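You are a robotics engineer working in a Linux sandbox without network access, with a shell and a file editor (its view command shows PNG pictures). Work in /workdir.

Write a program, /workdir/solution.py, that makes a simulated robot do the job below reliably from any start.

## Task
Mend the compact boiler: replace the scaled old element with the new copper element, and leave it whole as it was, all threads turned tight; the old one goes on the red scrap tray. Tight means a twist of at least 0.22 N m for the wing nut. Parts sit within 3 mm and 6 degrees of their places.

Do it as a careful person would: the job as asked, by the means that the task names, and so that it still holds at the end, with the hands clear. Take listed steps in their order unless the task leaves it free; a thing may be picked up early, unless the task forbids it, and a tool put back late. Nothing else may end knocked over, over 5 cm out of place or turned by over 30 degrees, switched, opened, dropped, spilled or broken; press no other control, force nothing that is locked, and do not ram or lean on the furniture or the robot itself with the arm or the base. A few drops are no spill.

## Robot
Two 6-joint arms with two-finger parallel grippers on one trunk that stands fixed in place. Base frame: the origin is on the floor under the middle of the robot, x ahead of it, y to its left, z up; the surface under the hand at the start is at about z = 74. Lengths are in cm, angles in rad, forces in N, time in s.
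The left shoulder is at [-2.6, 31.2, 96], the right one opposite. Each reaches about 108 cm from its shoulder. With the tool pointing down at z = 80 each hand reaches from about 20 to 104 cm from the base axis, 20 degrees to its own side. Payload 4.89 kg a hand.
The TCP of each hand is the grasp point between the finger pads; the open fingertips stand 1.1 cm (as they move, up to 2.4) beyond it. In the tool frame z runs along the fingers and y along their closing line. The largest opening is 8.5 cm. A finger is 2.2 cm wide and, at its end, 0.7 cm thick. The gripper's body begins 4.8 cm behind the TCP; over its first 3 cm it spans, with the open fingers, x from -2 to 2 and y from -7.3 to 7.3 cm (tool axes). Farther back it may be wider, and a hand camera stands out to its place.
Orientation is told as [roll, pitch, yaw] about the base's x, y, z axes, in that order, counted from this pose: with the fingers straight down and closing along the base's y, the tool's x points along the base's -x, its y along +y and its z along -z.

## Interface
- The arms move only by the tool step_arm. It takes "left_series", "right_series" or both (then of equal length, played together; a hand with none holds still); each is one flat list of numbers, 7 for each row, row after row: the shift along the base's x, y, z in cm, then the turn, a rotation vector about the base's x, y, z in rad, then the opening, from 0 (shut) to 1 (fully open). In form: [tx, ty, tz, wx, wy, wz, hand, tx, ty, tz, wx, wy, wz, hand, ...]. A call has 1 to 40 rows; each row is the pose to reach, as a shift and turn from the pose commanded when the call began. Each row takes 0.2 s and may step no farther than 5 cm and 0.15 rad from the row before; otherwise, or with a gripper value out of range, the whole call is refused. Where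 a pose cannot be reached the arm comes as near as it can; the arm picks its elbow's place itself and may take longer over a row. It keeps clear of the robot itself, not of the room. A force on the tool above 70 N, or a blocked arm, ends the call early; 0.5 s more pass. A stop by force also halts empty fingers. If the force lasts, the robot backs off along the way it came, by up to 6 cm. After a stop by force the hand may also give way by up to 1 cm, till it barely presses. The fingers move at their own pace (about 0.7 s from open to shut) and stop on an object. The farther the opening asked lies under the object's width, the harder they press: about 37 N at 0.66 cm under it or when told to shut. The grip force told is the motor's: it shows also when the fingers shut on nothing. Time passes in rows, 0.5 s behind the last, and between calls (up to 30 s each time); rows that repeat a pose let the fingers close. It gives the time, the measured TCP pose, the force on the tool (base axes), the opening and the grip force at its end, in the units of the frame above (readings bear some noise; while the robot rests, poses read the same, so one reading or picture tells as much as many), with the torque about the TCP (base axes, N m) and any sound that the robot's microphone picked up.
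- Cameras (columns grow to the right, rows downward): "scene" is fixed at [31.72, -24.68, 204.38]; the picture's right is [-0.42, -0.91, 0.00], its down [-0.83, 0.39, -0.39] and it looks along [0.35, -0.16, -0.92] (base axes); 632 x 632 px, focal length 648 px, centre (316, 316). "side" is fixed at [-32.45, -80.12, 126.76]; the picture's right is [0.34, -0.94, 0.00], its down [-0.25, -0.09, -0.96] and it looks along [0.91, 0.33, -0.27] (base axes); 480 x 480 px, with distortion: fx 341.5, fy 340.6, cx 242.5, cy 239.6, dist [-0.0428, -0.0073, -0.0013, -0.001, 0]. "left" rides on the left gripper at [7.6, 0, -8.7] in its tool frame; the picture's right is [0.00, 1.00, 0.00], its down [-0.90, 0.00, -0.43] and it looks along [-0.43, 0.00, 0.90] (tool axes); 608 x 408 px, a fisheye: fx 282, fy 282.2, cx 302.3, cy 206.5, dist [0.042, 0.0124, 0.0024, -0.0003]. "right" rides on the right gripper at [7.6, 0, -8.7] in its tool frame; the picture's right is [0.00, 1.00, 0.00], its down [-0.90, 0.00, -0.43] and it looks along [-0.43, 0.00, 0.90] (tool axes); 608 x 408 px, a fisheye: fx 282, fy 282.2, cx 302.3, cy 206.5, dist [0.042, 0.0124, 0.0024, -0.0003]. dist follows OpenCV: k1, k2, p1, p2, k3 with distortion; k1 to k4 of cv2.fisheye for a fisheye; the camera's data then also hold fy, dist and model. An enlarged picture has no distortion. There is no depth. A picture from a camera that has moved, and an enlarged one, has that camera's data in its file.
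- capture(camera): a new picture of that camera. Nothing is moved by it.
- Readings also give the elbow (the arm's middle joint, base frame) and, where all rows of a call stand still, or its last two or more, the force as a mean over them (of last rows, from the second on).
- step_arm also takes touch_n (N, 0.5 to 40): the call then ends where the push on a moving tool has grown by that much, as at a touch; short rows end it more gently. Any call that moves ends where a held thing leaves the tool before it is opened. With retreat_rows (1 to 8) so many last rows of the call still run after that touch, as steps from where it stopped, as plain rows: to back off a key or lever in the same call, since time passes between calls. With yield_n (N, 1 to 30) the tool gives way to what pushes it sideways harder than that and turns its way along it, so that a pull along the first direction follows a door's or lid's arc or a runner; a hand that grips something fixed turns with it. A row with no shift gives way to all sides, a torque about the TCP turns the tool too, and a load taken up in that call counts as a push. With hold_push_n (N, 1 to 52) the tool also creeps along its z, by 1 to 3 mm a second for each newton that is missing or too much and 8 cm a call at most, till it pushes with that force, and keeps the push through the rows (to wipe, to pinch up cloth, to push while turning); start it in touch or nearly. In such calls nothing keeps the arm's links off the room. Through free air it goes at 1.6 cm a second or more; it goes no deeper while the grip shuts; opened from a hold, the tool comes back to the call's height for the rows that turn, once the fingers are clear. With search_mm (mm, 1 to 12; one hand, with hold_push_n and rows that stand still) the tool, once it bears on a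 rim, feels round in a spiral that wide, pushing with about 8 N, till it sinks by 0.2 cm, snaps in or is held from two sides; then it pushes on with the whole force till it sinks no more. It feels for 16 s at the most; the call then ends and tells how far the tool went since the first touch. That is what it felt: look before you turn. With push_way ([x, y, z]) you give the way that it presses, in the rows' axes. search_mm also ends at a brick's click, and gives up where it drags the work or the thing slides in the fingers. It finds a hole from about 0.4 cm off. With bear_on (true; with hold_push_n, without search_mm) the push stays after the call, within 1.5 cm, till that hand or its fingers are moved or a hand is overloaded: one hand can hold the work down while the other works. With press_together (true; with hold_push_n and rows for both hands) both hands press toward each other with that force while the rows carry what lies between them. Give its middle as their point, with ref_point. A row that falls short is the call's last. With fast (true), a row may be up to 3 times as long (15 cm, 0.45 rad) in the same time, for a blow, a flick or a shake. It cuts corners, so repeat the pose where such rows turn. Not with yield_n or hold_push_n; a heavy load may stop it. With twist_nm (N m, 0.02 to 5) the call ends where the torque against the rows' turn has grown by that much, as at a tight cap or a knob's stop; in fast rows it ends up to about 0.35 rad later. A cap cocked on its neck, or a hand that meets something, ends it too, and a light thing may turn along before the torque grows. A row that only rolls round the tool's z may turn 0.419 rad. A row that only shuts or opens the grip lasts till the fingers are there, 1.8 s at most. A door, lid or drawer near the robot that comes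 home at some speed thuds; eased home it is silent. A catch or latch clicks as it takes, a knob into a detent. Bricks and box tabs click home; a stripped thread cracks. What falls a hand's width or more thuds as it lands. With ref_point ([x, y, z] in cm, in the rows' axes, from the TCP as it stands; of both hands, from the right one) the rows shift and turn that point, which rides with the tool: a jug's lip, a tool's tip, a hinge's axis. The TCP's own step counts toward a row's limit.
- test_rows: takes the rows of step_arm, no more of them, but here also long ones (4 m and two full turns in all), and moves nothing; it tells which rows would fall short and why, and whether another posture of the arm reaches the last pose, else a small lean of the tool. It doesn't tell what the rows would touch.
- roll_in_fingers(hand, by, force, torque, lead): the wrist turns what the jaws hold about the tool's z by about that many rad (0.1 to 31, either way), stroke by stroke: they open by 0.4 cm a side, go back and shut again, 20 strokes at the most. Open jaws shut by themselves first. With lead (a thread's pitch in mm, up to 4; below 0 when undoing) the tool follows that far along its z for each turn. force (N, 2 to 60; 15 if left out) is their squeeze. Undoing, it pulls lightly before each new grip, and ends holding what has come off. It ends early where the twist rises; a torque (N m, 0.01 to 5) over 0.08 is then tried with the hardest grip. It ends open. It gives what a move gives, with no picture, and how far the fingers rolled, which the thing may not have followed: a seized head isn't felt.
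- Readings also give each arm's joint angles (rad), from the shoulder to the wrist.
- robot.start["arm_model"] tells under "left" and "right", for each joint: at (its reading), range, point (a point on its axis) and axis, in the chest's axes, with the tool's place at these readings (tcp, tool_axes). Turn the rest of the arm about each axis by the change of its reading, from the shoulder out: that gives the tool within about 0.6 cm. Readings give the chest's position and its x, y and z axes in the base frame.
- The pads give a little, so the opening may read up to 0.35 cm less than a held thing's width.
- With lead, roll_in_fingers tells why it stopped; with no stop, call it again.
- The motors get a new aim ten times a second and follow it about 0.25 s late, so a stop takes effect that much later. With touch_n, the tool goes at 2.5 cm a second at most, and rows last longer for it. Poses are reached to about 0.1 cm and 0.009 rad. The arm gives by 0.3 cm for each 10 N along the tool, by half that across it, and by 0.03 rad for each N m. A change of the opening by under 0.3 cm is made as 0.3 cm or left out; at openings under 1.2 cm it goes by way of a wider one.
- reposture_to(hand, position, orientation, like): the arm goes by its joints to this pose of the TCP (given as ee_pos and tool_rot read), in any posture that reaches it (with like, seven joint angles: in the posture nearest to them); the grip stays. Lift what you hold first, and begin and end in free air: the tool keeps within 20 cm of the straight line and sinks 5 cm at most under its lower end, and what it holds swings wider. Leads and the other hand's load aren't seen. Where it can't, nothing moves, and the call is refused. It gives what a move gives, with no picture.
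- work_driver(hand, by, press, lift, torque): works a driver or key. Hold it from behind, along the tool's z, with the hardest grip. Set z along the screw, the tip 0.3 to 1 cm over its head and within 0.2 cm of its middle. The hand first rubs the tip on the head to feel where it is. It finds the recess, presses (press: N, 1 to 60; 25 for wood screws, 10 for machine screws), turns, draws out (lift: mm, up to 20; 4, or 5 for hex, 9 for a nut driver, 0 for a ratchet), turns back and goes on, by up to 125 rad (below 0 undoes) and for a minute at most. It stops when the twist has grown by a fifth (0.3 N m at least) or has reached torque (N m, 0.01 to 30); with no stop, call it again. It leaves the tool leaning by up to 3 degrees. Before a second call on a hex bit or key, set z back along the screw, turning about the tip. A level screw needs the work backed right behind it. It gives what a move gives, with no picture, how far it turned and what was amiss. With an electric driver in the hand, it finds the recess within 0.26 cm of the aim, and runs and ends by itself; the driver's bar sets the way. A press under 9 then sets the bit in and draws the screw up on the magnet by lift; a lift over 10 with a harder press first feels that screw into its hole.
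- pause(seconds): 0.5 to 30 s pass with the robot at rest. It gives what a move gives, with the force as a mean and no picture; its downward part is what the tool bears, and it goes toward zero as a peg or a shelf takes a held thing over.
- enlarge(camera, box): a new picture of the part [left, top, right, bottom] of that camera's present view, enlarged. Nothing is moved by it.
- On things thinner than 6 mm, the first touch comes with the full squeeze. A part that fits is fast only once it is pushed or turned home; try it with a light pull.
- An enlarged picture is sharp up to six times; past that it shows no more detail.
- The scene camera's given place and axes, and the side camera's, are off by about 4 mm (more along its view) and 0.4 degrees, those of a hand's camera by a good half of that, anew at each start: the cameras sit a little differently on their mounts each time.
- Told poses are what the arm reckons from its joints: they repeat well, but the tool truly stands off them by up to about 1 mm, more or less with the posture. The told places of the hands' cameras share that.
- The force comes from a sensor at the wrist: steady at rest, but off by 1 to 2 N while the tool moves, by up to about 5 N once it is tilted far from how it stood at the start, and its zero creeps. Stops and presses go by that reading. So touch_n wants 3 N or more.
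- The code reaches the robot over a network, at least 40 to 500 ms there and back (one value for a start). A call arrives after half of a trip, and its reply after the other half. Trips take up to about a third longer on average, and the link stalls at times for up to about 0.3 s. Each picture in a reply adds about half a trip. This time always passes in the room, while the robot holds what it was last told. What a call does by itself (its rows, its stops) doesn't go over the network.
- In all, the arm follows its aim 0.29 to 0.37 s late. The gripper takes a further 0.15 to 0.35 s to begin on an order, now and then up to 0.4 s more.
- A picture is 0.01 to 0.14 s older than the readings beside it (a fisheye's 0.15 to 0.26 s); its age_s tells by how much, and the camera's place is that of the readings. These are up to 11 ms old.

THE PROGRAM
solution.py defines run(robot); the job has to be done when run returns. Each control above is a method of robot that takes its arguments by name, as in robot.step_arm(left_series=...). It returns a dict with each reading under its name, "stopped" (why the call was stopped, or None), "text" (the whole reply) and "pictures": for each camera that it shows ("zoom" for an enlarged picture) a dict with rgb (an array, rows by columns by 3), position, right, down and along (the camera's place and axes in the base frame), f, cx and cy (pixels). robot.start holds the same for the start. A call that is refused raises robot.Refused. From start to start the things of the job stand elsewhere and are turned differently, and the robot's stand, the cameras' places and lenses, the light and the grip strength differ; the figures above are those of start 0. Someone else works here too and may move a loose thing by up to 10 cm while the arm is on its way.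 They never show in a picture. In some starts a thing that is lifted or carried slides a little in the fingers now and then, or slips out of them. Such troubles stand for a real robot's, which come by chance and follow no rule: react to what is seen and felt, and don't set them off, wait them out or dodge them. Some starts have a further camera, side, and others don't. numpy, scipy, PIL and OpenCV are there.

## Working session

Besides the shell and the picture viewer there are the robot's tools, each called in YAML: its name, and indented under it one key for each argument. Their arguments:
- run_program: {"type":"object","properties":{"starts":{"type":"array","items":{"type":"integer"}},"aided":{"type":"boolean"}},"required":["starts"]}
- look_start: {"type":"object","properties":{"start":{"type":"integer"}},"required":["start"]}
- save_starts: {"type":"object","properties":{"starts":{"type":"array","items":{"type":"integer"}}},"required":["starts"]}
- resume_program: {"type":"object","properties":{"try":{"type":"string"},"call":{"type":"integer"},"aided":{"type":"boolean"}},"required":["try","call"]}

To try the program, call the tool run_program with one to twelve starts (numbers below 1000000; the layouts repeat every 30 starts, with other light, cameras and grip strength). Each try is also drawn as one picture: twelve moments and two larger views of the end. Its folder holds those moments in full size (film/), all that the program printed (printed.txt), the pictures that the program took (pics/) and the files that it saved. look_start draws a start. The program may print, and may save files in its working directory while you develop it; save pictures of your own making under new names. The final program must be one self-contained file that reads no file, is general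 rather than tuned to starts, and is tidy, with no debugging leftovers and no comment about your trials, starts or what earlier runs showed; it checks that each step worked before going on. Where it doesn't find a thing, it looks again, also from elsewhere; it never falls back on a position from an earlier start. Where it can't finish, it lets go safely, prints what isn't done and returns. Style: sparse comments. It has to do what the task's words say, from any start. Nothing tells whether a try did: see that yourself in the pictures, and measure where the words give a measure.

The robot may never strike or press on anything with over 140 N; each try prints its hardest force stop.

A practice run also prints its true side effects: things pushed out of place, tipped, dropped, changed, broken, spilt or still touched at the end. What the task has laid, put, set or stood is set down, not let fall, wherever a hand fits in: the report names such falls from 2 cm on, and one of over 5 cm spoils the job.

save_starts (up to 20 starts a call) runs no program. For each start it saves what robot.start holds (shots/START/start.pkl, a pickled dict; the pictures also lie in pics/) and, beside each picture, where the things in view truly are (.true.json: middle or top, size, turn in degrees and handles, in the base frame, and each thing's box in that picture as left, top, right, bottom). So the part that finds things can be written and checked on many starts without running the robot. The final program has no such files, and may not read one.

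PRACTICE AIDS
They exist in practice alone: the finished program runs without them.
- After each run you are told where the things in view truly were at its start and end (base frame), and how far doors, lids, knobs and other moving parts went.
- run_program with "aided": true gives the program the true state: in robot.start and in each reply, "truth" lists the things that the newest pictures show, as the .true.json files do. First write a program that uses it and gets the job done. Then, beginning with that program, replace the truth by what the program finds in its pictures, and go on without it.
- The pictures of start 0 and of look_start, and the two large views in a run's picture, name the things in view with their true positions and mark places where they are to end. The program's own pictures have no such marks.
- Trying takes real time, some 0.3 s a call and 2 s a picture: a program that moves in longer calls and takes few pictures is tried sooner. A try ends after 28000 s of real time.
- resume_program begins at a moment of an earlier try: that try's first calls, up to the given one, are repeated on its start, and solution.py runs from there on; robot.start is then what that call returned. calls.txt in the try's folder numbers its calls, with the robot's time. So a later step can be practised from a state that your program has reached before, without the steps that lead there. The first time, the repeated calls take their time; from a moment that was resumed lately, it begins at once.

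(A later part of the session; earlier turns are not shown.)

```bash
cd /workdir; cat src/d_vision.py src/e_arm.py
```

```text
# ---------------------------------------------------------------- vision

MOUNT_SPREAD = np.array([0.3, 0.25, 0.35, 0.005, 0.005, 0.005])


class View:
    """A picture with its camera; a hand camera's place is corrected by its arm's calibration."""

    def __init__(self, picture, arm=None):
        self.lens, self.arm, self.rgb = picture, arm, np.asarray(picture['rgb'])
        axes = np.array([picture[key] for key in ('right', 'down', 'along')], float).T
        left, _, right = np.linalg.svd(axes)
        self.told = pose(picture['position'], left @ right)
        self.tool = arm.pose if arm else np.eye(4)
        self.hand = [(fingers(round(arm.width, 1)), arm.pose)] if arm else []
        self.fields = {}

    def mounted(self, mount):
        camera = pose(self.told[:3, 3], self.tool[:3, :3])
        return camera @ twist(mount) @ inv(camera) @ self.told

    @property
    def frame(self):
        return self.mounted(self.arm.mount) if self.arm else self.told

    def project(self, points, frame=None):
        local = apply(inv(self.frame if frame is None else frame), points)
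        return lens_pixels(self.lens, local)

    def contains(self, pixels, border=3):
        height, width = self.rgb.shape[:2]
        return ((pixels > border) & (pixels < (width - 1 - border, height - 1 - border))).all(axis=-1)

    def scale(self, point):
        """Pixels for each cm at this point."""
        return self.lens['f'] / max(apply(inv(self.frame), point)[2], 1.0)

    def field(self, level):
        """Squared colour gradient with doubled angle, at a level of the picture pyramid."""
        if level not in self.fields:
            image = np.log(self.rgb.astype(np.float32) + 14)
            for _ in range(level):
                image = cv2.pyrDown(image)
            image = cv2.GaussianBlur(image, (0, 0), 0.7 if level else 1.1)
            grey = image.mean(axis=2, keepdims=True)
            image = grey * 0.5 + (image - grey) * 1.5
            dx, dy = (cv2.Sobel(image, cv2.CV_32F, *order) / 8 for order in ((1, 0), (0, 1)))
            field = np.dstack([(dx * dx - dy * dy).sum(axis=2), (2 * dx * dy).sum(axis=2)])
            floor = max(0.012 ** 2, 6 * np.median(np.linalg.norm(field, axis=2)))
            self.fields[level] = field / np.float32(floor)
        return self.fields[level]

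    def free(self, level):
        """One where the hand does not cover the picture."""
        mask = np.ones(self.field(level).shape[:2], np.float32)
        for shape, T in self.hand:
            for corners in shape.corners:
                pixels = np.clip(self.project(apply(T, corners)) / 2 ** level, -4000, 4000).astype(np.int32)
                cv2.fillConvexPoly(mask, cv2.convexHull(pixels), 0)
        return cv2.erode(mask, None)

    def visible(self, shape, T, others=()):
        eye = self.frame[:3, 3]
        index = shape.edges(apply(inv(T), eye))
        points = apply(T, shape.points[index])
        keep = self.contains(self.project(points))
        for other, place in [*others, *self.hand]:
            back = inv(place)
            keep[keep] = ~other.hides(apply(back, eye), apply(back, points[keep]))
        return index[keep]

    def normals(self, points, ways):
        pixels = self.project(points)
        along = unit(self.project(points + 0.02 * ways) - pixels)
        return pixels, along[:, ::-1] * (1, -1)

    def match(self, pixels, normals, blur):
        """For each sample the offset to the edge across it and the trust in that, both soft by blur pixels."""
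        level = int(np.clip(math.log2(max(blur / 2.5, 1)), 0, 3))
        size = 2 ** level
        span = math.ceil(2.5 * blur / size) + 2
        steps = np.arange(-span, span + 1)
        grid = pixels[:, None] / size + normals[:, None] * steps[:, None]
        field = cv2.remap(self.field(level), grid.astype(np.float32), None, cv2.INTER_LINEAR)
        power = np.maximum((field * doubled(normals)[:, None]).sum(axis=2), 0)
        before, here, after = (np.sqrt(power[:, k:2 * span - 1 + k]) for k in range(3))
        peak = (here > before) & (here >= after)
        offsets = (steps[1:-1] + peak * 0.5 * (after - before) / np.maximum(2 * here - before - after, 1e-6)) * size
        votes = peak * here ** 2 / (here ** 2 + 1) * np.exp(-0.5 * (offsets / blur) ** 2)
        chosen = votes * np.sqrt(here)
        return (chosen * offsets).sum(axis=1) / (chosen.sum(axis=1) + 1e-9), votes.max(axis=1)


def lens_pixels(lens, local):
    x, y, z = np.moveaxis(local, -1, 0)
    k = lens.get('dist')
    if lens.get('model') == 'fisheye':
        radius = np.hypot(x, y) + 1e-9
        angle = np.arctan2(radius, z)
        gain = angle * np.polyval([*k[3::-1], 1], angle ** 2) / radius
    else:
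        gain = 1 / np.maximum(z, 1e-3)
        if k is not None:
            square = np.minimum((x * x + y * y) * gain ** 2, 2)
            gain = gain * (1 + k[0] * square + k[1] * square ** 2)
    return np.stack([lens['cx'] + lens['f'] * gain * x, lens['cy'] + lens.get('fy', lens['f']) * gain * y], axis=-1)


def doubled(normals):
    return np.c_[normals[:, 0] ** 2 - normals[:, 1] ** 2, 2 * normals[:, 0] * normals[:, 1]]


def twist(numbers):
    return pose(numbers[:3], rot(numbers[3:]))


def support(shape, T, views, others=()):
    """The share of the expected edges that the pictures show."""
    found = total = 0.0
    for view in views:
        index = view.visible(shape, T, others)
        if len(index):
            pixels, normals = view.normals(apply(T, shape.points[index]), shape.ways[index] @ T[:3, :3].T)
            blur = max(1.0, 0.035 * view.scale(apply(T, shape.middle)))
            found += view.match(pixels, normals, blur)[1] @ shape.weights[index]
            total += shape.weights[index].sum()
    return found / (total + 5)


def fit(shape, start, views, spread, reach, others=(), axes=None, calibrate=None):
    """Refines a pose on the edges within reach (cm). spread holds its six uncertainties in the given axes.

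    With calibrate, that arm's camera mount is refined along with it."""
    axes = start if axes is None else axes
    rest = inv(axes) @ start
    mount = calibrate.mount.copy() if calibrate else np.zeros(6)
    numbers = np.r_[np.zeros(6), mount]
    sigma = np.r_[np.maximum(spread, 1e-5), MOUNT_SPREAD if calibrate else np.full(6, 1e-5)]
    free = np.flatnonzero(sigma > 2e-5)

    def pixels_at(view, points, values):
        frame = view.mounted(values[6:]) if calibrate and view.arm is calibrate else None
        return view.project(apply(axes @ twist(values[:6]) @ rest, points), frame)

    T, chosen = start, None
    softness = [*np.geomspace(max(reach / 2, 0.04), 0.04, 3 + int(3 * math.log2(max(reach / 0.08, 1)))), 0.03, 0.03]
    for step, soft in enumerate(softness):
        if step % 3 == 0:
            chosen = [view.visible(shape, T, others) for view in views]
        H, g = np.diag(sigma[free] ** -2.0), -numbers[free] / sigma[free] ** 2
        for view, index in zip(views, chosen):
            if not len(index):
                continue
            points = shape.points[index]
            pixels, normals = view.normals(apply(T, points), shape.ways[index] @ T[:3, :3].T)
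            blur = max(1.0, soft * view.scale(apply(T, shape.middle)))
            offsets, trust = view.match(pixels, normals, blur)
            J = np.array([((pixels_at(view, points, numbers + 1e-4 * np.eye(12)[k]) - pixels) * normals).sum(axis=1)
                          for k in free]) / 1e-4
            weight = trust * shape.weights[index] / (1.5 * blur) ** 2
            H, g = H + (J * weight) @ J.T, g + J @ (weight * offsets)
        numbers[free] += np.linalg.solve(H, g)
        T = axes @ twist(numbers[:6]) @ rest
        if calibrate:
            calibrate.mount = numbers[6:].copy()
    return T, support(shape, T, views, others)


def search(shape, stances, places, step, views, count):
    """The best few poses among all stances set at all places, which lie on a grid of that step."""
    scores = np.zeros((len(stances), len(places)))
    for view in views:
        distance = np.linalg.norm(places.mean(axis=0) - view.frame[:3, 3])
        tiles = np.unique(np.floor(places / (distance / 2.5)), axis=0, return_inverse=True)[1].ravel()
        for tile in range(tiles.max() + 1):
            members = np.flatnonzero(tiles == tile)
            middle = places[members].mean(axis=0)
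            size = step * view.scale(apply(stances[0], shape.middle) + middle)
            level = int(np.clip(round(math.log2(max(size / 2.5, 1))), 0, 4))
            field = view.field(level)
            field = field / (np.linalg.norm(field, axis=2, keepdims=True) + 2)
            field = cv2.GaussianBlur(field * view.free(level)[..., None], (0, 0), max(0.5, 0.25 * size / 2 ** level))
            for row, stance in enumerate(stances):
                index = shape.edges(apply(inv(shifted(stance, middle)), view.frame[:3, 3]))
                length = np.cumsum(shape.weights[index])
                index = index[np.searchsorted(length, (np.arange(120) + 0.5) / 120 * length[-1])]
                points = apply(stance, shape.points[index])
                normals = view.normals(points + middle, shape.ways[index] @ stance[:3, :3].T)[1]
                pixels = (view.project(points + places[members, None]) / 2 ** level).astype(np.float32)
                seen = (cv2.remap(field, pixels, None, cv2.INTER_LINEAR) * doubled(normals)).sum(axis=2)
                scores[row, members] += np.maximum(seen, -0.2).mean(axis=1)
    found = []
    for best in np.argsort(-scores, axis=None)[:60 * count]:
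        row, column = divmod(best, len(places))
        T = shifted(stances[row], places[column])
        if len(found) < count and all(np.any(np.greater(gap(T, other), (2.5 * step, 0.3))) for other in found):
            found.append(T)
    return found


def grid(middle, span, step):
    steps = [np.arange(-round(half / step), round(half / step) + 1) * step for half in np.broadcast_to(span, 2)]
    return np.array([(x, y, 0) for x in steps[0] for y in steps[1]]) + middle
# ---------------------------------------------------------------- arms

WIDE, SPARE = 8.5, 0.4
Posture = collections.namedtuple('Posture', 'slack spin swing free joints')


def tool(position, yaw, leaning=np.zeros(3)):
    return pose(position, rot(leaning) @ rot(Z * yaw) @ DOWN)


def attitude(T):
    """Yaw and lean of a tool pose."""
    upright = T[:3, :3] @ DOWN
    return yaw_of(upright), lean(upright[:, 2])


def line(A, B, step, turn=0.14):
    distance, angle = gap(A, B)
    count = max(1, math.ceil(max(distance / step, angle / turn)))
    return [between(A, B, k / count) for k in range(1, count + 1)]


class Arm:
    """aim and jaw are what was last commanded; held is the pose of the gripped part in the tool frame."""

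    def __init__(self, robot, side):
        start = robot.start
        self.robot, self.side, self.sign = robot, side, 1 if side == 'left' else -1
        self.base = start['chest position'] + np.array(start['arm_model'][side]['point'][0]) @ start['chest axes']
        self.home = tool((32, 28 * self.sign, 122), 0)
        self.read(start)
        self.aim, self.jaw = self.pose, WIDE
        self.lens = start['pictures'][side]
        self.camera = inv(self.pose) @ View(self.lens).told
        self.mount, self.calibrated = np.zeros(6), False
        self.part = self.grip = self.held = None

    def read(self, reply):
        roll, pitch, yaw = reply[self.side + '_tool_rot']
        self.pose = pose(reply[self.side + '_ee_pos'], rot(Z * yaw) @ rot(Y * pitch) @ rot(X * roll) @ DOWN)
        self.force, self.torque = (np.array(reply[self.side + key]) for key in ('_ft_force', '_ft_torque'))
        self.width, self.text = reply[self.side + '_opening'], reply['text']

    def posture(self, T):
        """For one tool pose or many: the reach to spare, the last and the first joint's angle, the wrist's joints."""
        ahead = T[..., :3, 2]
        wrist = T[..., :3, 3] - 24.2 * ahead
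        x, y, _ = np.moveaxis(wrist - self.base, -1, 0)
        swing = np.arctan2(y, x) + self.sign * np.arcsin(13.4 / np.maximum(np.hypot(x, y), 13.4))
        across = np.stack([-np.sin(swing), np.cos(swing), 0 * swing], axis=-1)
        link = np.cross(ahead, across)
        knuckle = wrist - 10 * unit(link)
        forearm = knuckle + self.sign * 13.4 * across
        slack = 81.69 - np.linalg.norm(forearm - self.base, axis=-1)
        spin = np.arctan2(-(link * T[..., :3, 1]).sum(-1), -(link * T[..., :3, 0]).sum(-1))
        free = (np.abs(spin) < 2.9) & (np.linalg.norm(link, axis=-1) > 0.4)
        return Posture(slack, spin, swing, free, (wrist, knuckle, forearm))

    def reaches(self, T):
        posture = self.posture(T)
        return posture.free and posture.slack > 0.5 * SPARE

    def eased(self, T):
        """The pose, leant towards the robot as far as is needed to reach it."""
        axis = unit(np.cross(T[:3, 3] - self.base, Z))
        for _ in range(12):
            lack = SPARE - self.posture(T).slack
            if lack <= 0:
                break
            T = turned(T, axis * (min(lack, 3) / 30 + 0.002), T[:3, 3])
        return T

    def sweep(self, A, B):
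        """Poses from A to B, turning the way round that the last joint can follow."""
        (yaw, leaning), (last_yaw, last_leaning) = attitude(A), attitude(B)
        first, last = self.posture(A), self.posture(B)
        turn = last.spin + last.swing - first.spin - first.swing
        turn += wrap(last_yaw - yaw - turn)
        count = 1 + int(max(gap(A, B)[0] / 3, (abs(turn) + np.linalg.norm(last_leaning - leaning)) / 0.13))
        return [tool(A[:3, 3] + (B - A)[:3, 3] * share, yaw + turn * share, leaning + (last_leaning - leaning) * share)
                for share in np.linspace(0, 1, count + 1)]

    def body(self, T, opening, loaded=True):
        joints = [(JOINT, pose(place)) for place in self.posture(T).joints]
        load = [(self.part.shape, T @ self.held)] if self.part and loaded else []
        return [*load, (fingers(round(opening, 1)), T), (WRIST, T), *joints]

    def play(self, rows, **options):
        """Runs rows of pose and opening, and tells whether they were cut short."""
        for first in range(0, len(rows), 40):
            series, last = [], np.zeros(3)
            for T, jaw in rows[first:first + 40]:
                turn = rotvec(T[:3, :3] @ self.aim[:3, :3].T)
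                last = min(turn, turn - 2 * math.pi * unit(turn), key=lambda way: np.linalg.norm(way - last))
                series += [*(T - self.aim)[:3, 3], *last, jaw / WIDE]
            reply = self.robot.step_arm(**{self.side + '_series': [float(number) for number in series]}, **options)
            self.read(reply)
            short = bool(reply['stopped']) or 'out of reach' in self.text or 'would meet' in self.text
            self.aim, self.jaw = self.pose if short or 'hold_push_n' in options else T, jaw
            if self.part and jaw == 0 and (self.width < 0.6 * self.grip.width or 'left the' in self.text):
                self.drop()
            if short:
                return True
        return False

    def drop(self):
        part, self.part = self.part, None
        part.T, part.seen = self.pose @ self.held, False
        raise Trouble(f'the {part.name} slipped out of the fingers')

    def follow(self, poses, step=3.0, jaw=None, hold=1, **options):
        rows = []
        for A, B in zip([self.aim, *poses], poses):
            rows += line(A, B, step)
        return self.play([(T, self.jaw if jaw is None else jaw) for T in rows + rows[-1:] * hold], **options)

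    def go(self, goal, step=3.0, **options):
        return self.follow([self.eased(T) for T in line(self.aim, goal, step)], step * 1.01, **options)

    def nudge(self, shift, step=0.5, **options):
        return self.go(shifted(self.aim, shift), step, **options)

    def settle(self, goal):
        """Takes out what the arm falls short of a pose in free air."""
        goal = self.eased(goal)
        for _ in range(3):
            self.aim = self.pose
            distance, angle = gap(self.pose, goal)
            if distance < 0.035 and angle < 0.006:
                break
            self.follow([goal], hold=0)

    def set_jaw(self, opening):
        self.play([(self.aim, opening)])

    def look(self, points):
        """A picture from where the hand is, enlarged round these points."""
        pixels = lens_pixels(self.lens, apply(inv(self.pose @ self.camera), points))
        size = np.array(self.lens['rgb'].shape[1::-1])
        low, high = np.clip(pixels.min(axis=0), 0, size), np.clip(pixels.max(axis=0), 0, size)
        side = max(100, (high - low).max() + 30)
        if side > 360:
            return View(self.robot.capture(camera=self.side)['pictures'][self.side], self)
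        corner = np.clip((low + high - side) / 2, 0, size - side)
        box = [int(edge) for edge in (*corner, *(corner + side))]
        return View(self.robot.enlarge(camera=self.side, box=box)['pictures']['zoom'], self)
```

```bash
cd /workdir; cat src/f_things.py src/g_work.py
```

```text
# ---------------------------------------------------------------- things

Grip = collections.namedtuple('Grip', 'pose width opening lying')
# stops are the heights over the place at which the hand halts; play is how far over it a first touch may come.
Place = collections.namedtuple('Place', 'base pose stops play')
NUT_GAP = 2.8
ROUND = np.arange(24) * math.pi / 12
ACROSS = (-math.pi / 2, math.pi / 2)
TILTS = (0, -0.15, 0.15, -0.3, 0.3, -0.45, 0.45, -0.6, 0.6)


def grips(contact, depth, width, opening, yaws, tilts=(0,), lying=False):
    """The pads close on the contact pose along its y, and the fingertips reach past it by the depth."""
    return [Grip(contact @ flat(0, 0, 0, yaw) @ pose(R=rot(Y * angle) @ DOWN) @ flat(0, 0, depth - fingertip(width)),
                 width, opening, lying) for yaw in yaws for angle in tilts]


def nut_grips():
    return [grip for angle in (0, -0.1, 0.1, -0.2, 0.2)
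            for grip in grips(flat(0, 0, 0.6 + abs(angle)), 0.35, 1.47, NUT_GAP, ACROSS, (angle,))]


def element_grips():
    found = grips(flat(0, 0, 2.15), 0.8, 2.04, 3.6, ROUND, TILTS)
    for quarter in range(4):
        side = flat(0, 0, 0, quarter * math.pi / 2)
        rim = side @ pose((4.9 if quarter % 2 else 2.7, 0, 0.25), np.roll(np.eye(3), 1, axis=0))
        found += grips(rim, 1.0, 0.5, 2.6, (0, math.pi), TILTS, True)
        if quarter % 2 == 0:
            found += grips(side @ pose(-4.5 * Z, rot(Y * math.pi / 2)), 1.8, 6.6, WIDE, (0, math.pi), TILTS, True)
    return found


class Thing:
    """T is its pose in the base frame; seen tells whether it is believed to be there."""

    def __init__(self, name, shape, least, stances=(np.eye(3),), turns=(0,), wobble=0.0):
        self.name, self.shape, self.least, self.turns = name, shape, least, turns
        self.spread = [0.5, 0.5, 0.03 + 2 * wobble, 0.004 + wobble, 0.004 + wobble, 0.15]
        self.stances = [flat(0, 0, -(shape.hull @ R[2]).min()) @ pose(R=R) for R in stances]
        self.T, self.seen = None, False

    def points(self):
        return apply(self.T, self.shape.hull)

    def middle(self):
        return apply(self.T, self.shape.middle)


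class Part(Thing):
    """fixed tells that it sits in one of its seats, held there by its kind of fastening."""

    def __init__(self, name, shape, least, ways, fastening=None, sway=0.0, **more):
        super().__init__(name, shape, least, **more)
        self.grips, self.fastening, self.sway = ways, fastening, sway
        self.seats, self.spots, self.fixed = [], [], False

    def lift(self):
        """How far it has to rise straight up to be free."""
        sunk = [place.stops[0] for place in self.seats + self.spots
                if place.stops[1:] and np.linalg.norm((place.base.T @ place.pose - self.T)[:3, 3]) < 1.5]
        return max([3.0, *sunk])


def resting(base, spots, height, yaws):
    return [Place(base, flat(x, y, height, yaw), (2.5,), 0.7) for x, y in spots for yaw in yaws]


def seats(base, y, height, yaws, stops, play):
    return [Place(base, flat(0, y, height, yaw), stops, play) for yaw in yaws]
# ---------------------------------------------------------------- seeing and moving at the bench

class Bench:
    def __init__(self, robot):
        self.robot = robot
        self.arms = [Arm(robot, 'left'), Arm(robot, 'right')]
        self.arm = None
        self.board, self.boiler = Thing('board', BOARD, 0.3), Thing('boiler', BOILER, 0.3)
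        self.tube, self.tray = Thing('tube', SOCKET, 0.3), Thing('scrap tray', TRAY, 0.3)
        both = (0, math.pi)
        self.cover = Part('cover', COVER, 0.3, grips(flat(0, 0, 7.5), 0.6, 2.6, 5.0, ACROSS), 'snap', sway=4.5)
        self.cover.seats = seats(self.boiler, 0, 89.4, both, (7.6, 1.3), 0.6)
        self.cover.spots = [*resting(self.board, [(-14, -50)], TABLE_TOP, both),
                            *resting(self.board, [(-16, 27), (-16, 24)], BOARD_TOP, both)]
        self.thermostat = Part('thermostat', THERMOSTAT, 0.35, grips(flat(0, 0, 1.0), 0.8, 4.0, 5.6, ROUND, TILTS), 'snap')
        self.thermostat.spots = seats(self.tube, 0, 0, ROUND, (9.6, 8.3), 0.6)
        self.nuts = [Part(f'{side} wing nut', NUT, 0.4, nut_grips(), 'thread',
                          turns=np.arange(-4, 4) * math.pi / 8) for side in ('left', 'right')]
        for nut, y in zip(self.nuts, (STUD, -STUD)):
            nut.seats = seats(self.boiler, y, NUT_SEAT, ROUND, (3.3, 1.8), 1.1)
            nut.spots = resting(self.boiler, [(-8.8, 5.3), (-8.8, 2.0)], BOILER_TOP, ACROSS)
        self.frame = Part('clamp frame', FRAME, 0.3, grips(flat(0, 0, 0.8), 0.5, 5.6, 7.0, ACROSS), sway=3.0)
        self.frame.seats = seats(self.boiler, 0, 90.8, both, (3.5, 2.1), 0.25)
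        self.frame.spots = resting(self.boiler, [(-8.8, -8.6)], BOILER_TOP, both)
        lying = (np.eye(3), rot(Y * 1.38), rot(X * 1.24))
        self.old, self.new = (Part(f'{age} element', ELEMENT, 0.3, element_grips(), stances=lying, wobble=0.08)
                              for age in ('old', 'new'))
        for element in self.old, self.new:
            element.seats = seats(self.boiler, 0, BOILER_TOP, both, (11.5, 2.2, 0.9), 0.25)
            element.spots = resting(self.board, [(-10.5, -23.5), (-13, -22.5), (-9, -22)], BOARD_TOP + 9.2, ROUND[::2])
        self.thermostat.seats = seats(self.old, 0, 3.05, ROUND, (9.6, 8.3), 2.0)
        self.scrap = resting(self.tray, [(0, 0), (-2.5, -1.5)], 9.6, ROUND[::2])
        self.parts = [self.cover, self.thermostat, *self.nuts, self.frame, self.old, self.new]

    def scenery(self, *skipped):
        """Shapes and poses of all that is known, but for the skipped things."""
        if self.arm and self.arm.part:
            self.arm.part.T = self.arm.pose @ self.arm.held
        things = [thing for thing in (self.board, self.boiler, self.tray, *self.parts)
                  if thing.T is not None and thing not in skipped]
        return [(TRAY_WALLS if thing is self.tray else thing.shape, thing.T) for thing in things] + [(ROOM, self.board.T)]

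    def room(self, arm, T, opening):
        return clearance(arm.body(T, opening), self.scenery(arm.part))

    def use(self, arm):
        if arm is not self.arm:
            self.withdraw()
            self.arm = arm
        if not arm.calibrated:
            self.calibrate()

    def withdraw(self):
        if self.arm:
            self.travel(self.arm.home)

    def travel(self, goal, opening=WIDE):
        """Up, across at the lowest height that is clear, and down to the goal."""
        arm = self.arm
        arm.aim = start = arm.pose
        jaw = 0 if arm.part else opening
        for rise in np.arange(0, 30, 1.0):
            height = max(start[2, 3], goal[2, 3]) + rise
            up, over = (shifted(T, Z * (height - T[2, 3])) for T in (start, goal))
            across = [arm.eased(T) for T in arm.sweep(up, over)]
            if all(self.room(arm, T, max(jaw, arm.width)) > 1.2 for T in across):
                break
        else:
            raise Trouble('there is no clear way for the hand')
        rising, sinking = ([arm.eased(T) for T in line(A, B, 3.0)] for A, B in ((start, up), (over, goal)))
        if arm.follow([*rising, *across, across[-1], *sinking], 3.5, jaw):
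            raise Trouble('the hand was stopped on its way')

    def face(self, point, distance, turn=0.0):
        """Brings the camera before the point, with the hand turned by that much from straight ahead."""
        arm = self.arm
        out = point - arm.base
        for leaning, more in sorted(itertools.product(np.arange(0, 1.05, 0.1), (0, 4, 8, 14)), key=lambda c: c[0] + c[1] / 20):
            T = tool(point, heading(out) + turn, unit(np.cross(out, Z)) * leaning)
            T = shifted(T, point - apply(T @ arm.camera, Z * (distance + more)))
            if arm.reaches(T) and self.room(arm, T, arm.width if arm.part else WIDE) > 2:
                return self.travel(T)
        raise Trouble('the hand camera cannot get a view')

    def calibrate(self):
        """Finds the boiler and the hand camera's true place from three sides."""
        arm, shut = self.arm, self.cover.fixed
        shape, others = (SHUT_BOILER, []) if shut else (BOILER, self.scenery(self.boiler))
        views = []
        for turn in -1.3, 0, 1.3:
            self.face(apply(self.boiler.T, (-1, 0, 92)), 30 if shut else 23, turn)
            views.append(arm.look(apply(self.boiler.T, box(-12, 11, -11.5, 11.5, 89, 93))))
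        T, _ = fit(shape, self.boiler.T, views, [1.5, 1.5, 0.01, 0, 0, 0.04], 2.0 if shut else 0.6, others)
        T, seen = fit(shape, T, views, [0.5, 0.5, 0.01, 0, 0, 0.02], 0.6, others, calibrate=arm)
        if seen < self.boiler.least:
            raise Trouble('the boiler is not seen')
        self.move_boiler(T)
        arm.calibrated = True

    def move_boiler(self, T):
        for part in self.parts:
            if part.fixed:
                part.T = T @ inv(self.boiler.T) @ part.T
        self.boiler.T, self.boiler.seen = T, True

    def check(self, thing, reach=0.6):
        """Looks from where the hand is, and takes over the thing's pose if it shows there."""
        points = apply(thing.T, box(-12, 7, -11.5, 11.5, 90, 91)) if thing is self.boiler else thing.points()
        view = self.arm.look(points)
        others = self.scenery(thing, self.board if thing is self.tube else None)
        T, seen = max((fit(thing.shape, thing.T @ flat(0, 0, 0, turn), [view], thing.spread, reach, others)
                       for turn in thing.turns), key=lambda found: found[1])
        thing.seen = seen > thing.least
        if thing.seen and thing is self.boiler:
            self.move_boiler(T)
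        elif thing.seen:
            thing.T = T
        return thing.seen

    def check_grip(self):
        """Measures how the part sits in the fingers."""
        arm, part = self.arm, self.arm.part
        others = self.scenery(part)
        view = arm.look(part.points())
        T, seen = max((fit(part.shape, part.T @ flat(0, 0, 0, turn), [view], [0.4, 0.05, 0.4, 0.02, 0.12, 0.12], 0.6,
                           others, arm.pose @ flat(0, 0, 1.5)) for turn in part.turns if abs(turn) < 0.5),
                      key=lambda found: found[1])
        if seen > part.least:
            arm.held = inv(arm.pose) @ T
        return seen > part.least

    def ground(self, points, thing):
        """The points, each set on whatever lies uppermost at its place."""
        heights = [shape.top(apply(inv(T), points)) + T[2, 3] for shape, T in self.scenery(thing, *self.parts)]
        return np.c_[points[:, :2], np.clip(np.max(heights, axis=0), TABLE_TOP, BOILER_TOP)]

    def scan(self, thing, middle, span, turn):
        """Searches the ground round about the middle, and looks closer at the best find."""
        shape = thing.shape
        step = shape.radius / 13
        places = self.ground(grid(middle, span, step), thing)
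        self.face(places.mean(axis=0) + 3 * Z, 2.4 * span, turn)
        view = self.arm.look(np.vstack([places, places + Z * (shape.high - shape.low)[2]]))
        stances = [flat(0, 0, 0, yaw) @ stance for stance in thing.stances
                   for yaw in np.arange(0, math.pi * (1 if tilt(stance) < 0.1 else 2), 0.2)]
        others = self.scenery(thing)
        finds = [fit(shape, T, [view], [1, 1, *thing.spread[2:]], 2.5 * step, others, pose(T[:3, 3]))
                 for T in search(shape, stances, places, step, [view], 10)]
        T, seen = max(finds, key=lambda found: found[1])
        if seen < 0.8 * thing.least:
            return False
        before, thing.T = thing.T, T
        self.face(thing.middle(), 17 + shape.radius, turn)
        if not self.check(thing):
            thing.T = before
        return thing.seen

    def locate(self, thing):
        """Looks round where the thing was, from several sides, and then all over the bench."""
        areas = [(thing.middle(), turn) for turn in (0, -1.2, 1.2)]
        tiles = apply(self.board.T, [(x, y, 0) for x in (-10, 12) for y in (-50, -28, -6, 14, 34)])
        areas += [(tile, 0) for tile in sorted(tiles, key=lambda tile: np.linalg.norm((tile - thing.middle())[:2]))]
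        if not any(self.scan(thing, middle, 13, turn) for middle, turn in areas):
            raise Trouble(f'the {thing.name} was not found')

    def plan(self, part, places):
        """The arm, grip and place that suit best for bringing the part to one of the places, if any do."""
        held = self.arm.part is part
        arms = [self.arm] if held else self.arms
        ways = [self.arm.grip._replace(pose=inv(self.arm.held))] if held else \
            [grip for grip in part.grips if grip.lying == (tilt(part.T) > 0.6)]
        poses = np.array([grip.pose for grip in ways])
        goals = [place.base.T @ place.pose for place in places]
        others = self.scenery(part)
        loose = [(other.shape, other.T) for other in self.parts if other is not part and not other.fixed]

        def strain(arm, T, lift):
            low, high = arm.posture(T @ poses), arm.posture(flat(0, 0, lift) @ T @ poses)
            leaning = np.arccos(np.clip(-(T @ poses)[:, 2, 2], -1, 1))
            cost = leaning + 0.1 * np.abs(low.spin) + 0.4 * np.maximum(1 - high.slack, 0)
            return np.where(low.free & (high.slack > -part.sway), cost, np.inf)

        @functools.cache
        def room(arm, way, place):
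            T = part.T if place is None else goals[place]
            hand = arm.body(T @ poses[way], ways[way].opening, False)
            return clearance(hand, others if held else [(part.shape, T), *others], 0.8)

        @functools.cache
        def fits(place):
            sunk = places[place].stops[1:]
            path = [(part.shape, shifted(goals[place], Z * height)) for height in ((0, 3, 6) if sunk else (0.8,))]
            return clearance(path, loose if sunk else others) > 0.4

        costs = np.array([[strain(arm, goals[index], place.stops[0]) + 0.15 * index / len(places) + 0.3 * (arm is not self.arm)
                           + (0 if held else strain(arm, part.T, part.lift()))
                           for index, place in enumerate(places)] for arm in arms])
        best, least = None, np.inf
        for option in np.argsort(costs, axis=None)[:3000]:
            side, place, way = np.unravel_index(option, costs.shape)
            arm, cost = arms[side], costs[side, place, way]
            if cost >= least:
                break
            tight = 0.8 if held else room(arm, way, None)
            if tight > 0.05 and fits(place):
                tight = min(tight, room(arm, way, place))
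                if tight > (-0.1 if held else 0.05) and cost + 0.4 * (0.8 - tight) < least:
                    best, least = (arm, ways[way], places[place]), cost + 0.4 * (0.8 - tight)
        return best
```

```bash
cd /workdir; cat src/h_job.py; cat dev/hooks.py dev/x1.py dev/build.sh
```

```text
# ---------------------------------------------------------------- the job

PITCH, TIGHT = 0.125, 0.36
FIRST_SPIN, LAST_SPIN = 2.85, 2.85 - math.pi


class Spanner:
    """Rows that work a wing nut by its hub, told by the last joint's angle. The hand leans where the nut is far off."""

    def __init__(self, arm, T):
        self.arm = arm
        self.leaning = attitude(arm.eased(tool([*T[:2, 3], NUT_SEAT + 3.8], 0)))[1]
        self.base = T[:3, 3].copy()
        self.straight = arm.posture(tool(self.base + 2.6 * Z, 0, self.leaning)).swing
        self.wings = yaw_of(T) + math.pi / 2 - self.straight

    def nut(self, spin):
        return flat(*self.base, self.straight + spin - math.pi / 2)

    def at(self, spin, lift=0.0):
        hub = self.base + Z * (0.6 + 1.2 * np.linalg.norm(self.leaning) + lift)
        return self.arm.eased(tool(hub, self.straight + spin, self.leaning) @ flat(0, 0, -2.0))

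    def roll(self, first, last, jaw, lift=0.0, step=0.4):
        spins = np.linspace(first, last, max(1, math.ceil(abs(last - first) / step)) + 1)
        return [(self.at(spin, lift), jaw) for spin in spins[1:]]

    def stroke(self, first, last, step):
        self.base[2] = max(self.base[2] + PITCH * (last - first) / (2 * math.pi), NUT_SEAT)
        return self.roll(first, last, 0, step=step)

    def regrip(self, first, last):
        """Lets go, turns the hand above the wings, and takes the hub again."""
        rise = [(self.at(first, lift), NUT_GAP) for lift in (0, 1.5, 2.2)]
        sink = [(self.at(last, lift), NUT_GAP) for lift in (2.2, 0.7, 0, 0, 0)]
        return [(self.at(first), 0), *rise, *self.roll(first, last, NUT_GAP, 2.2), *sink, (self.at(last), 0)]


class Job(Bench):
    def survey(self):
        for arm in self.arms:
            arm.follow(arm.sweep(arm.pose, arm.home), 3.5)
        stances = [flat(0, 0, 0, yaw) for yaw in np.arange(-1.0, 0.8, 0.06)]
        best = None, 0
        for camera in sorted(self.robot.start['pictures'], key=lambda name: name != 'scene'):
            view = View(self.robot.capture(camera=camera)['pictures'][camera])
            finds = [fit(BENCH, T, [view], [2, 2, 0.4, 0, 0, 0.06], 2.0)
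                     for T in search(BENCH, stances, grid((85, 0, 0), (24, 54), 1.5), 1.5, [view], 6)]
            best = max([best, *finds], key=lambda found: found[1])
            if best[1] > 0.46:
                break
        self.board.T = self.boiler.T = flat(*best[0][:2, 3], 0, yaw_of(best[0]))
        for part in self.cover, *self.nuts, self.frame, self.old:
            part.T, part.fixed, part.seen = self.boiler.T @ part.seats[0].pose, True, True
        self.thermostat.T = self.old.T @ self.thermostat.seats[0].pose
        self.thermostat.fixed = self.thermostat.seen = True
        self.use(max(self.arms, key=lambda arm: arm.posture(self.boiler.T @ tool(100 * Z, 0)).slack))
        self.board.T = self.boiler.T
        self.tube.T, self.tray.T = self.board.T @ pose(TUBE), self.board.T @ flat(0, 26.5, BOARD_TOP)
        self.new.T = self.board.T @ flat(2, -26, BOARD_TOP + 9.2)
        self.locate(self.new)

    def close_on(self, part, goal, width):
        """Goes down round the part and shuts the fingers; gives the force reading from before."""
        arm = self.arm
        arm.aim = arm.pose
        arm.go(goal @ flat(0, 0, -2.2))
        arm.settle(goal @ flat(0, 0, -2.2))
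        if arm.go(goal, 0.5, touch_n=6) and gap(arm.pose, goal)[0] > 0.3:
            part.seen = part.fixed
            raise Trouble(f'the fingers met something on their way to the {part.name}')
        arm.settle(goal)
        unloaded = arm.force[2]
        arm.set_jaw(0)
        if abs(arm.width - width) > 0.4:
            part.seen = part.fixed
            raise Trouble(f'the fingers missed the {part.name}')
        return unloaded

    def pick(self, part, grip):
        arm, before, lift = self.arm, part.T, part.lift()
        self.travel(part.T @ grip.pose @ flat(0, 0, -4), grip.opening)
        if not self.check(part) or np.any(np.greater(gap(before, part.T), (1.5, 0.3))):
            raise Trouble(f'the {part.name} is not where it was')
        unloaded = self.close_on(part, part.T @ grip.pose, grip.width)
        arm.part, arm.grip, arm.held, part.fixed = part, grip, inv(grip.pose), False
        if arm.nudge(Z * 3, 0.4) or unloaded - arm.force[2] > 12 or lift > 3 and arm.nudge(Z * (lift - 3), 1.0):
            raise Trouble(f'the {part.name} does not come away')

    def unscrew(self, nut):
        """Half turns, each with a light pull at its end, till the nut comes away."""
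        over = tool(nut.middle() + 3 * Z, 0)
        self.use(max(self.arms, key=lambda arm: min(arm.posture(over).slack, 1) + 0.3 * (arm is self.arm)))
        arm = self.arm
        self.travel(Spanner(arm, nut.T).at(0, 4), NUT_GAP)
        if not self.check(nut):
            raise Trouble(f'the {nut.name} is not seen on its stud')
        spanner = Spanner(arm, nut.T)
        first, last = (spanner.wings + FIRST_SPIN) % math.pi - FIRST_SPIN, -LAST_SPIN
        arm.play(spanner.roll(0, first, NUT_GAP, 4))
        unloaded = self.close_on(nut, spanner.at(first), nut.grips[0].width)
        arm.aim = spanner.at(first)
        rows = spanner.stroke(first, last, 0.2)
        for _ in range(26):
            stopped = arm.play(rows + [(spanner.at(last, 0.4), 0)] * 3)
            nut.T = spanner.nut(last)
            if stopped or abs(arm.width - nut.grips[0].width) > 0.5:
                break
            if unloaded - arm.force[2] < 3:
                held = inv(spanner.at(last)) @ nut.T
                if not arm.nudge(Z * 0.7, 0.2, touch_n=5):
                    arm.part, arm.grip, arm.held, nut.fixed = nut, nut.grips[0], held, False
                    arm.nudge(Z * 2, 0.5)
                    return
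                arm.aim = shifted(arm.pose, Z * (unloaded - arm.force[2]) / 17)
            rows = spanner.regrip(last, -FIRST_SPIN) + spanner.stroke(-FIRST_SPIN, last, 0.4)
        raise Trouble(f'the {nut.name} does not come off')

    def screw(self, nut, place):
        """Turns the nut that rests on its stud down and tight."""
        arm = self.arm
        stud = (place.base.T @ place.pose)[:3, 3]
        arm.nudge(-0.2 * Z)
        start = [turned(arm.aim, -Z * angle, stud) for angle in np.arange(0, math.pi, 0.14)]
        arm.follow([arm.aim, *itertools.takewhile(arm.reaches, start)])
        T = arm.pose @ arm.held
        nut.T = flat(*stud[:2], T[2, 3], yaw_of(T))
        arm.part, nut.fixed = None, True
        arm.set_jaw(NUT_GAP)
        spanner = Spanner(arm, nut.T)
        first = (spanner.wings - LAST_SPIN) % math.pi + LAST_SPIN
        arm.nudge(2.4 * Z, 1.2, hold=0)
        arm.aim = arm.pose
        arm.follow(arm.sweep(arm.pose, spanner.at(first, 2.2)))
        unloaded = arm.torque[2]
        self.close_on(nut, spanner.at(first), nut.grips[0].width)
        arm.aim = spanner.at(first)
        for count in range(24):
            last = LAST_SPIN
            if arm.play(spanner.stroke(first, last, 0.4 if count < 8 else 0.2), twist_nm=0.12):
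                last = wrap(attitude(arm.pose)[0] - spanner.straight)
                while last > -2.7 and arm.torque[2] - unloaded < TIGHT:
                    last -= 0.1
                    arm.play([(spanner.at(last), 0)])
            nut.T = spanner.nut(last)
            if arm.torque[2] - unloaded >= TIGHT:
                nut.T[2, 3] = NUT_SEAT
                return arm.set_jaw(NUT_GAP)
            first = last + math.pi
            arm.play(spanner.regrip(last, first))
        raise Trouble(f'the {nut.name} does not get tight')

    def height_over(self, place):
        return (self.arm.pose @ self.arm.held - place.base.T @ place.pose)[2, 3]

    def lower(self, place):
        """Lines the held part up over the place and lowers it till it touches; tells whether it got there."""
        arm = self.arm

        def over(height):
            return shifted(place.base.T @ place.pose @ inv(arm.held), Z * height)

        self.travel(over(place.stops[0]))
        for height, lower in zip(place.stops, place.stops[1:] or (1.0,)):
            for _ in range(3):
                aimed = over(height)
                self.check_grip()
                if place.base is not self.board and not self.check(place.base):
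                    raise Trouble(f'the {place.base.name} is not where it was')
                if np.all(np.less(gap(aimed, over(height)), (0.5, 0.05))):
                    break
                arm.aim = arm.pose
                arm.go(over(height), 1.0)
            arm.aim = arm.pose
            if height - lower > 4:
                arm.go(over(height), hold=0)
                arm.settle(over(height))
            if arm.go(over(lower), 0.5, touch_n=5):
                return False
        if len(place.stops) > 1:
            arm.settle(over(place.stops[-1]))
        arm.go(over(-0.8), 0.25 if place.stops[-1] < 3 else 0.5, touch_n=3.5)
        if self.height_over(place) > place.play and len(place.stops) > 1:
            arm.play([(arm.aim, 0)] * 3, hold_push_n=8, search_mm=3, push_way=[0, 0, -1])
        return self.height_over(place) < place.play

    def press(self, place):
        """Pushes the part down, harder and harder, till it clicks or goes no farther."""
        arm = self.arm
        unloaded = arm.force[2]
        for _ in range(10):
            arm.nudge(-0.4 * Z, 0.2, hold=0)
            if 'click' in arm.text or arm.force[2] - unloaded > 46:
                break
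        arm.nudge(Z * (arm.force[2] - unloaded) / 18, 0.5)
        return self.height_over(place) < 0.3

    def put(self, place):
        arm, part, grip = self.arm, self.arm.part, self.arm.grip
        fasten = any(place is seat for seat in part.seats)
        for _ in range(3):
            if self.lower(place) and (not fasten or part.fastening != 'snap' or self.press(place)):
                break
            arm.aim = arm.pose
            arm.nudge(Z * max(place.stops[0] - self.height_over(place), 0), 0.7)
        else:
            raise Trouble(f'the {part.name} does not go into its place')
        part.T = arm.pose @ arm.held
        part.T = flat(*part.T[:2, 3], (place.base.T @ place.pose)[2, 3], yaw_of(part.T))
        if fasten and part.fastening == 'thread':
            self.screw(part, place)
        else:
            arm.part, part.fixed = None, fasten
            arm.set_jaw(grip.opening)
        arm.go(arm.aim @ flat(0, 0, -4), 1.0)
        if not self.check(part):
            raise Trouble(f'the {part.name} is not seen where it was put')

    def let_go(self):
        """Sets down what the hand holds, and backs off."""
        arm = self.arm
        if arm.part:
            raise Trouble('still holding')
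        if arm.jaw < 1:
            arm.aim = arm.pose
            arm.set_jaw(min(WIDE, max(arm.width + 1.5, 3.6)))
            arm.go(arm.aim @ flat(0, 0, -4), 1.0)

    def way(self, part, places):
        way = self.plan(part, places) or self.plan(part, part.spots)
        if not way:
            raise Trouble(f'no hand can move the {part.name}')
        return way

    def bring(self, part, places):
        """Takes the part to one of the places, by way of a resting spot where need be."""
        for _ in range(6):
            try:
                if not part.seen:
                    self.locate(part)
                if part.fixed and part.fastening == 'thread':
                    self.unscrew(part)
                else:
                    arm, grip, _ = self.way(part, places)
                    self.use(arm)
                    self.pick(part, grip)
                place = self.way(part, places)[2]
                self.put(place)
                if any(place is wanted for wanted in places):
                    return
            except Trouble as trouble:
                print(f'Trying again: {trouble}.')
                self.let_go()
        raise Trouble(f'the {part.name} could not be brought to its place')

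    def remove(self, part):
        self.bring(part, part.spots)

    def refit(self, part):
        self.bring(part, part.seats)

    def uncover(self):
        self.remove(self.cover)
        self.calibrate()

    def renew(self):
        self.refit(self.new)
        self.thermostat.seats = [seat._replace(base=self.new) for seat in self.thermostat.seats]

    def free_tube(self):
        if not self.plan(self.thermostat, self.thermostat.spots):
            self.remove(self.new)

    def steps(self):
        yield 'find the boiler and the new element', self.survey
        yield 'take the cover off', self.uncover
        yield 'make room at the tube', self.free_tube
        for part in self.thermostat, *self.nuts, self.frame:
            yield f'take the {part.name} off', functools.partial(self.remove, part)
        yield 'put the old element on the scrap tray', functools.partial(self.bring, self.old, self.scrap)
        yield 'fit the new element', self.renew
        for part in self.frame, *self.nuts, self.thermostat, self.cover:
            yield f'fit the {part.name}', functools.partial(self.refit, part)
        yield 'take the hands away', self.withdraw


def run(robot):
    job = Job(robot)
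    steps = list(job.steps())
    for index, (name, step) in enumerate(steps):
        try:
            step()
        except (Trouble, robot.Refused) as trouble:
            print(f'Stopped: {trouble}. Not done: {"; ".join(name for name, _ in steps[index:])}.')
            return
    print('The boiler is mended.')

# ================================================================ development hooks
import pickle, sys, time, traceback
np.set_printoptions(precision=2, suppress=True, linewidth=220)
_LOG = open('log.txt', 'w'); _REC = []; _S = dict(call=0, t=0, truth={}, job=None)
def _log(*a): print(f"[{_S['call']:4d} {_S['t']:6.1f}]", *a, file=_LOG, flush=True)
_NAMES = {'cover': 'service cover', 'thermostat': 'stem thermostat', 'left wing nut': 'wing nut', 'right wing nut': 'wing nut', 'clamp frame': 'clamp frame',
          'old element': 'scaled old element', 'new element': 'new copper element', 'scrap tray': 'scrap tray', 'boiler': 'compact boiler'}
class _Robot:
    def __init__(s, r): s.r = r; s.start = r.start; s.Refused = r.Refused; s.note(r.start)
    def note(s, rep):
        _S['t'] = rep.get('t', _S['t'])
        if rep.get('truth') is not None: _S['truth'] = rep['truth']
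    def __getattr__(s, name):
        def call(**kw):
            rep = getattr(s.r, name)(**kw); _S['call'] += 1; s.note(rep)
            for p in (rep.get('pictures') or {}).values(): p['call'] = _S['call']
            if name == 'step_arm':
                side = 'left' if 'left_series' in kw else 'right'; ser = kw[side + '_series']; job = _S['job']
                B = inv(job.board.T) if job and job.board.T is not None else np.eye(4)
                ex = [l for l in rep['text'].split('\n') if not l.startswith(('t:', 'left_', 'right_', 'chest', 'left joints', 'right joints'))]
                _log(f"   {side[0]} n={len(ser)//7} {({k: v for k, v in kw.items() if 'series' not in k}) or ''} p={apply(B, rep[side+'_ee_pos'])} r={np.array(rep[side+'_tool_rot'])}",
                     f"f={np.array(rep[side+'_ft_force'])} tz={rep[side+'_ft_torque'][2]} w={rep[side+'_opening']} g={rep[side+'_grasp_force']}", ' | '.join(ex).replace("; the commanded pose now lies on the row's line, as far along as the tool got", '')[:260])
            return rep
        return call
def _vs(thing, T):
    c = [t for t in _S['truth'] or [] if t['name'] == _NAMES.get(thing.name) and 'centre' in t]
    if not c: return ''
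    m = apply(T, thing.shape.middle); t = min(c, key=lambda t: np.linalg.norm(t['centre'] - m))
    return f"ERR {m - t['centre']} yaw {math.degrees(wrap(yaw_of(T) - math.radians(t['yaw'] + 90), math.pi)):.1f} tilt {math.degrees(tilt(T)):.1f}/{t.get('tilt')}"
_fit = fit; _LAST = []
def fit(shape, start, views, spread, reach, others=(), axes=None, calibrate=None):
    T, seen = _fit(shape, start, views, spread, reach, others, axes, calibrate)
    names = {id(v): k for k, v in globals().items() if isinstance(v, Shape)}
    _LAST.append(dict(shape=names[id(shape)], start=start, T=T, seen=seen, spread=spread, reach=reach, axes=axes, others=[(names[id(s)], P) for s, P in others],
                      views=[dict(lens={k: x for k, x in v.lens.items() if k != 'rgb'}, tool=v.tool, width=v.width, mount=v.arm.mount.copy() if v.arm else None) for v in views]))
    return T, seen
_vinit = View.__init__
def _vi(s, picture, arm=None): _vinit(s, picture, arm); s.width = arm.width if arm else None
View.__init__ = _vi
def _wrap(name, who):
    f = getattr(Job, name)
    def g(s, *a, **k):
        del _LAST[:]; thing = who(s, *a)
        try: return f(s, *a, **k)
        finally:
            if _LAST:
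                r = _LAST[-1] if name == 'calibrate' else max(_LAST, key=lambda r: r['seen']); r.update(kind=name, name=thing.name, truth=_S['truth'], call=_S['call']); _REC.append(r)
                pickle.dump(_REC, open('fits.pkl', 'wb'))
                L = inv(s.board.T) @ r['T']; d = (r['T'] - r['start'])[:3, 3]
                _log(f"{name} {thing.name}: seen {r['seen']:.2f} at {L[:3,3]} yaw {math.degrees(yaw_of(L)):.1f} moved {d} {_vs(thing, r['T'])}", np.r_[s.arm.mount[:3], 100 * s.arm.mount[3:]] if name == 'calibrate' else '')
            del _LAST[:]
    setattr(Job, name, g)
_wrap('check', lambda s, t, *a: t); _wrap('check_grip', lambda s: s.arm.part); _wrap('calibrate', lambda s: s.boiler)
_face = Job.face
def _f(s, *a):
    if len(_LAST) > 3 and s.board.T is not None and _LAST[-1]['shape'] != 'BENCH':
        rs = sorted(_LAST, key=lambda r: -r['seen']); _log('finds', [(round(r['seen'], 2), (inv(s.board.T) @ r['T'])[:3, 3], round(tilt(r['T']), 2)) for r in rs[:4]])
        rs[0].update(kind='scan', name=rs[0]['shape'], truth=_S['truth'], call=_S['call']); _REC.append(rs[0]); del _LAST[:]
    return _face(s, *a)
Job.face = _f
def _say(name):
    f = getattr(Job, name)
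    def g(s, *a, **k):
        _log('>>', name, *[x.name if isinstance(x, Thing) else (x.base.name, x.pose[:3, 3]) if isinstance(x, Place) else '' for x in a])
        r = f(s, *a, **k)
        if name in ('lower', 'press'): _log('<<', name, r, 'height', round(s.height_over(a[0]), 2), _vs(s.arm.part, s.arm.pose @ s.arm.held))
        return r
    setattr(Job, name, g)
for _n in ('pick', 'put', 'lower', 'press', 'unscrew', 'screw', 'locate', 'scan', 'let_go'): _say(_n)
_jinit = Job.__init__
def _ji(s, robot): _S['job'] = s; _jinit(s, robot)
Job.__init__ = _ji
_print = print
def print(*a, **k):
    if 'file' not in k: _log('PRINT', *a); a = (f"[{_S['call']} {_S['t']}]", *a)
    _print(*a, **k)
_run = run
def run(robot):
    try: _run(_Robot(robot))
    except Exception: print(traceback.format_exc()[-900:])
def _steps(self):
    yield 'survey', self.survey
    yield 'uncover', self.uncover
    yield 'tube', self.free_tube
    yield 'thermo out', functools.partial(self.remove, self.thermostat)
    yield 'thermo in', functools.partial(self.refit, self.thermostat)
    yield 'cover on', functools.partial(self.refit, self.cover)
    yield 'away', self.withdraw
Job.steps=_steps
#!/bin/bash
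# build.sh [final | extra.py]
cd /workdir
python - "$@" <<'P'
import sys,glob
s='\n\n\n'.join(open(f).read().strip('\n') for f in sorted(glob.glob('src/[a-z]_*.py')))+'\n'
if sys.argv[1:]!=['final']:
    s+=open('dev/hooks.py').read()
    for f in sys.argv[1:]: s+=open(f).read()
compile(s,'solution.py','exec'); open('solution.py','w').write(s); print(len(s.split('\n')),'lines')
P
```

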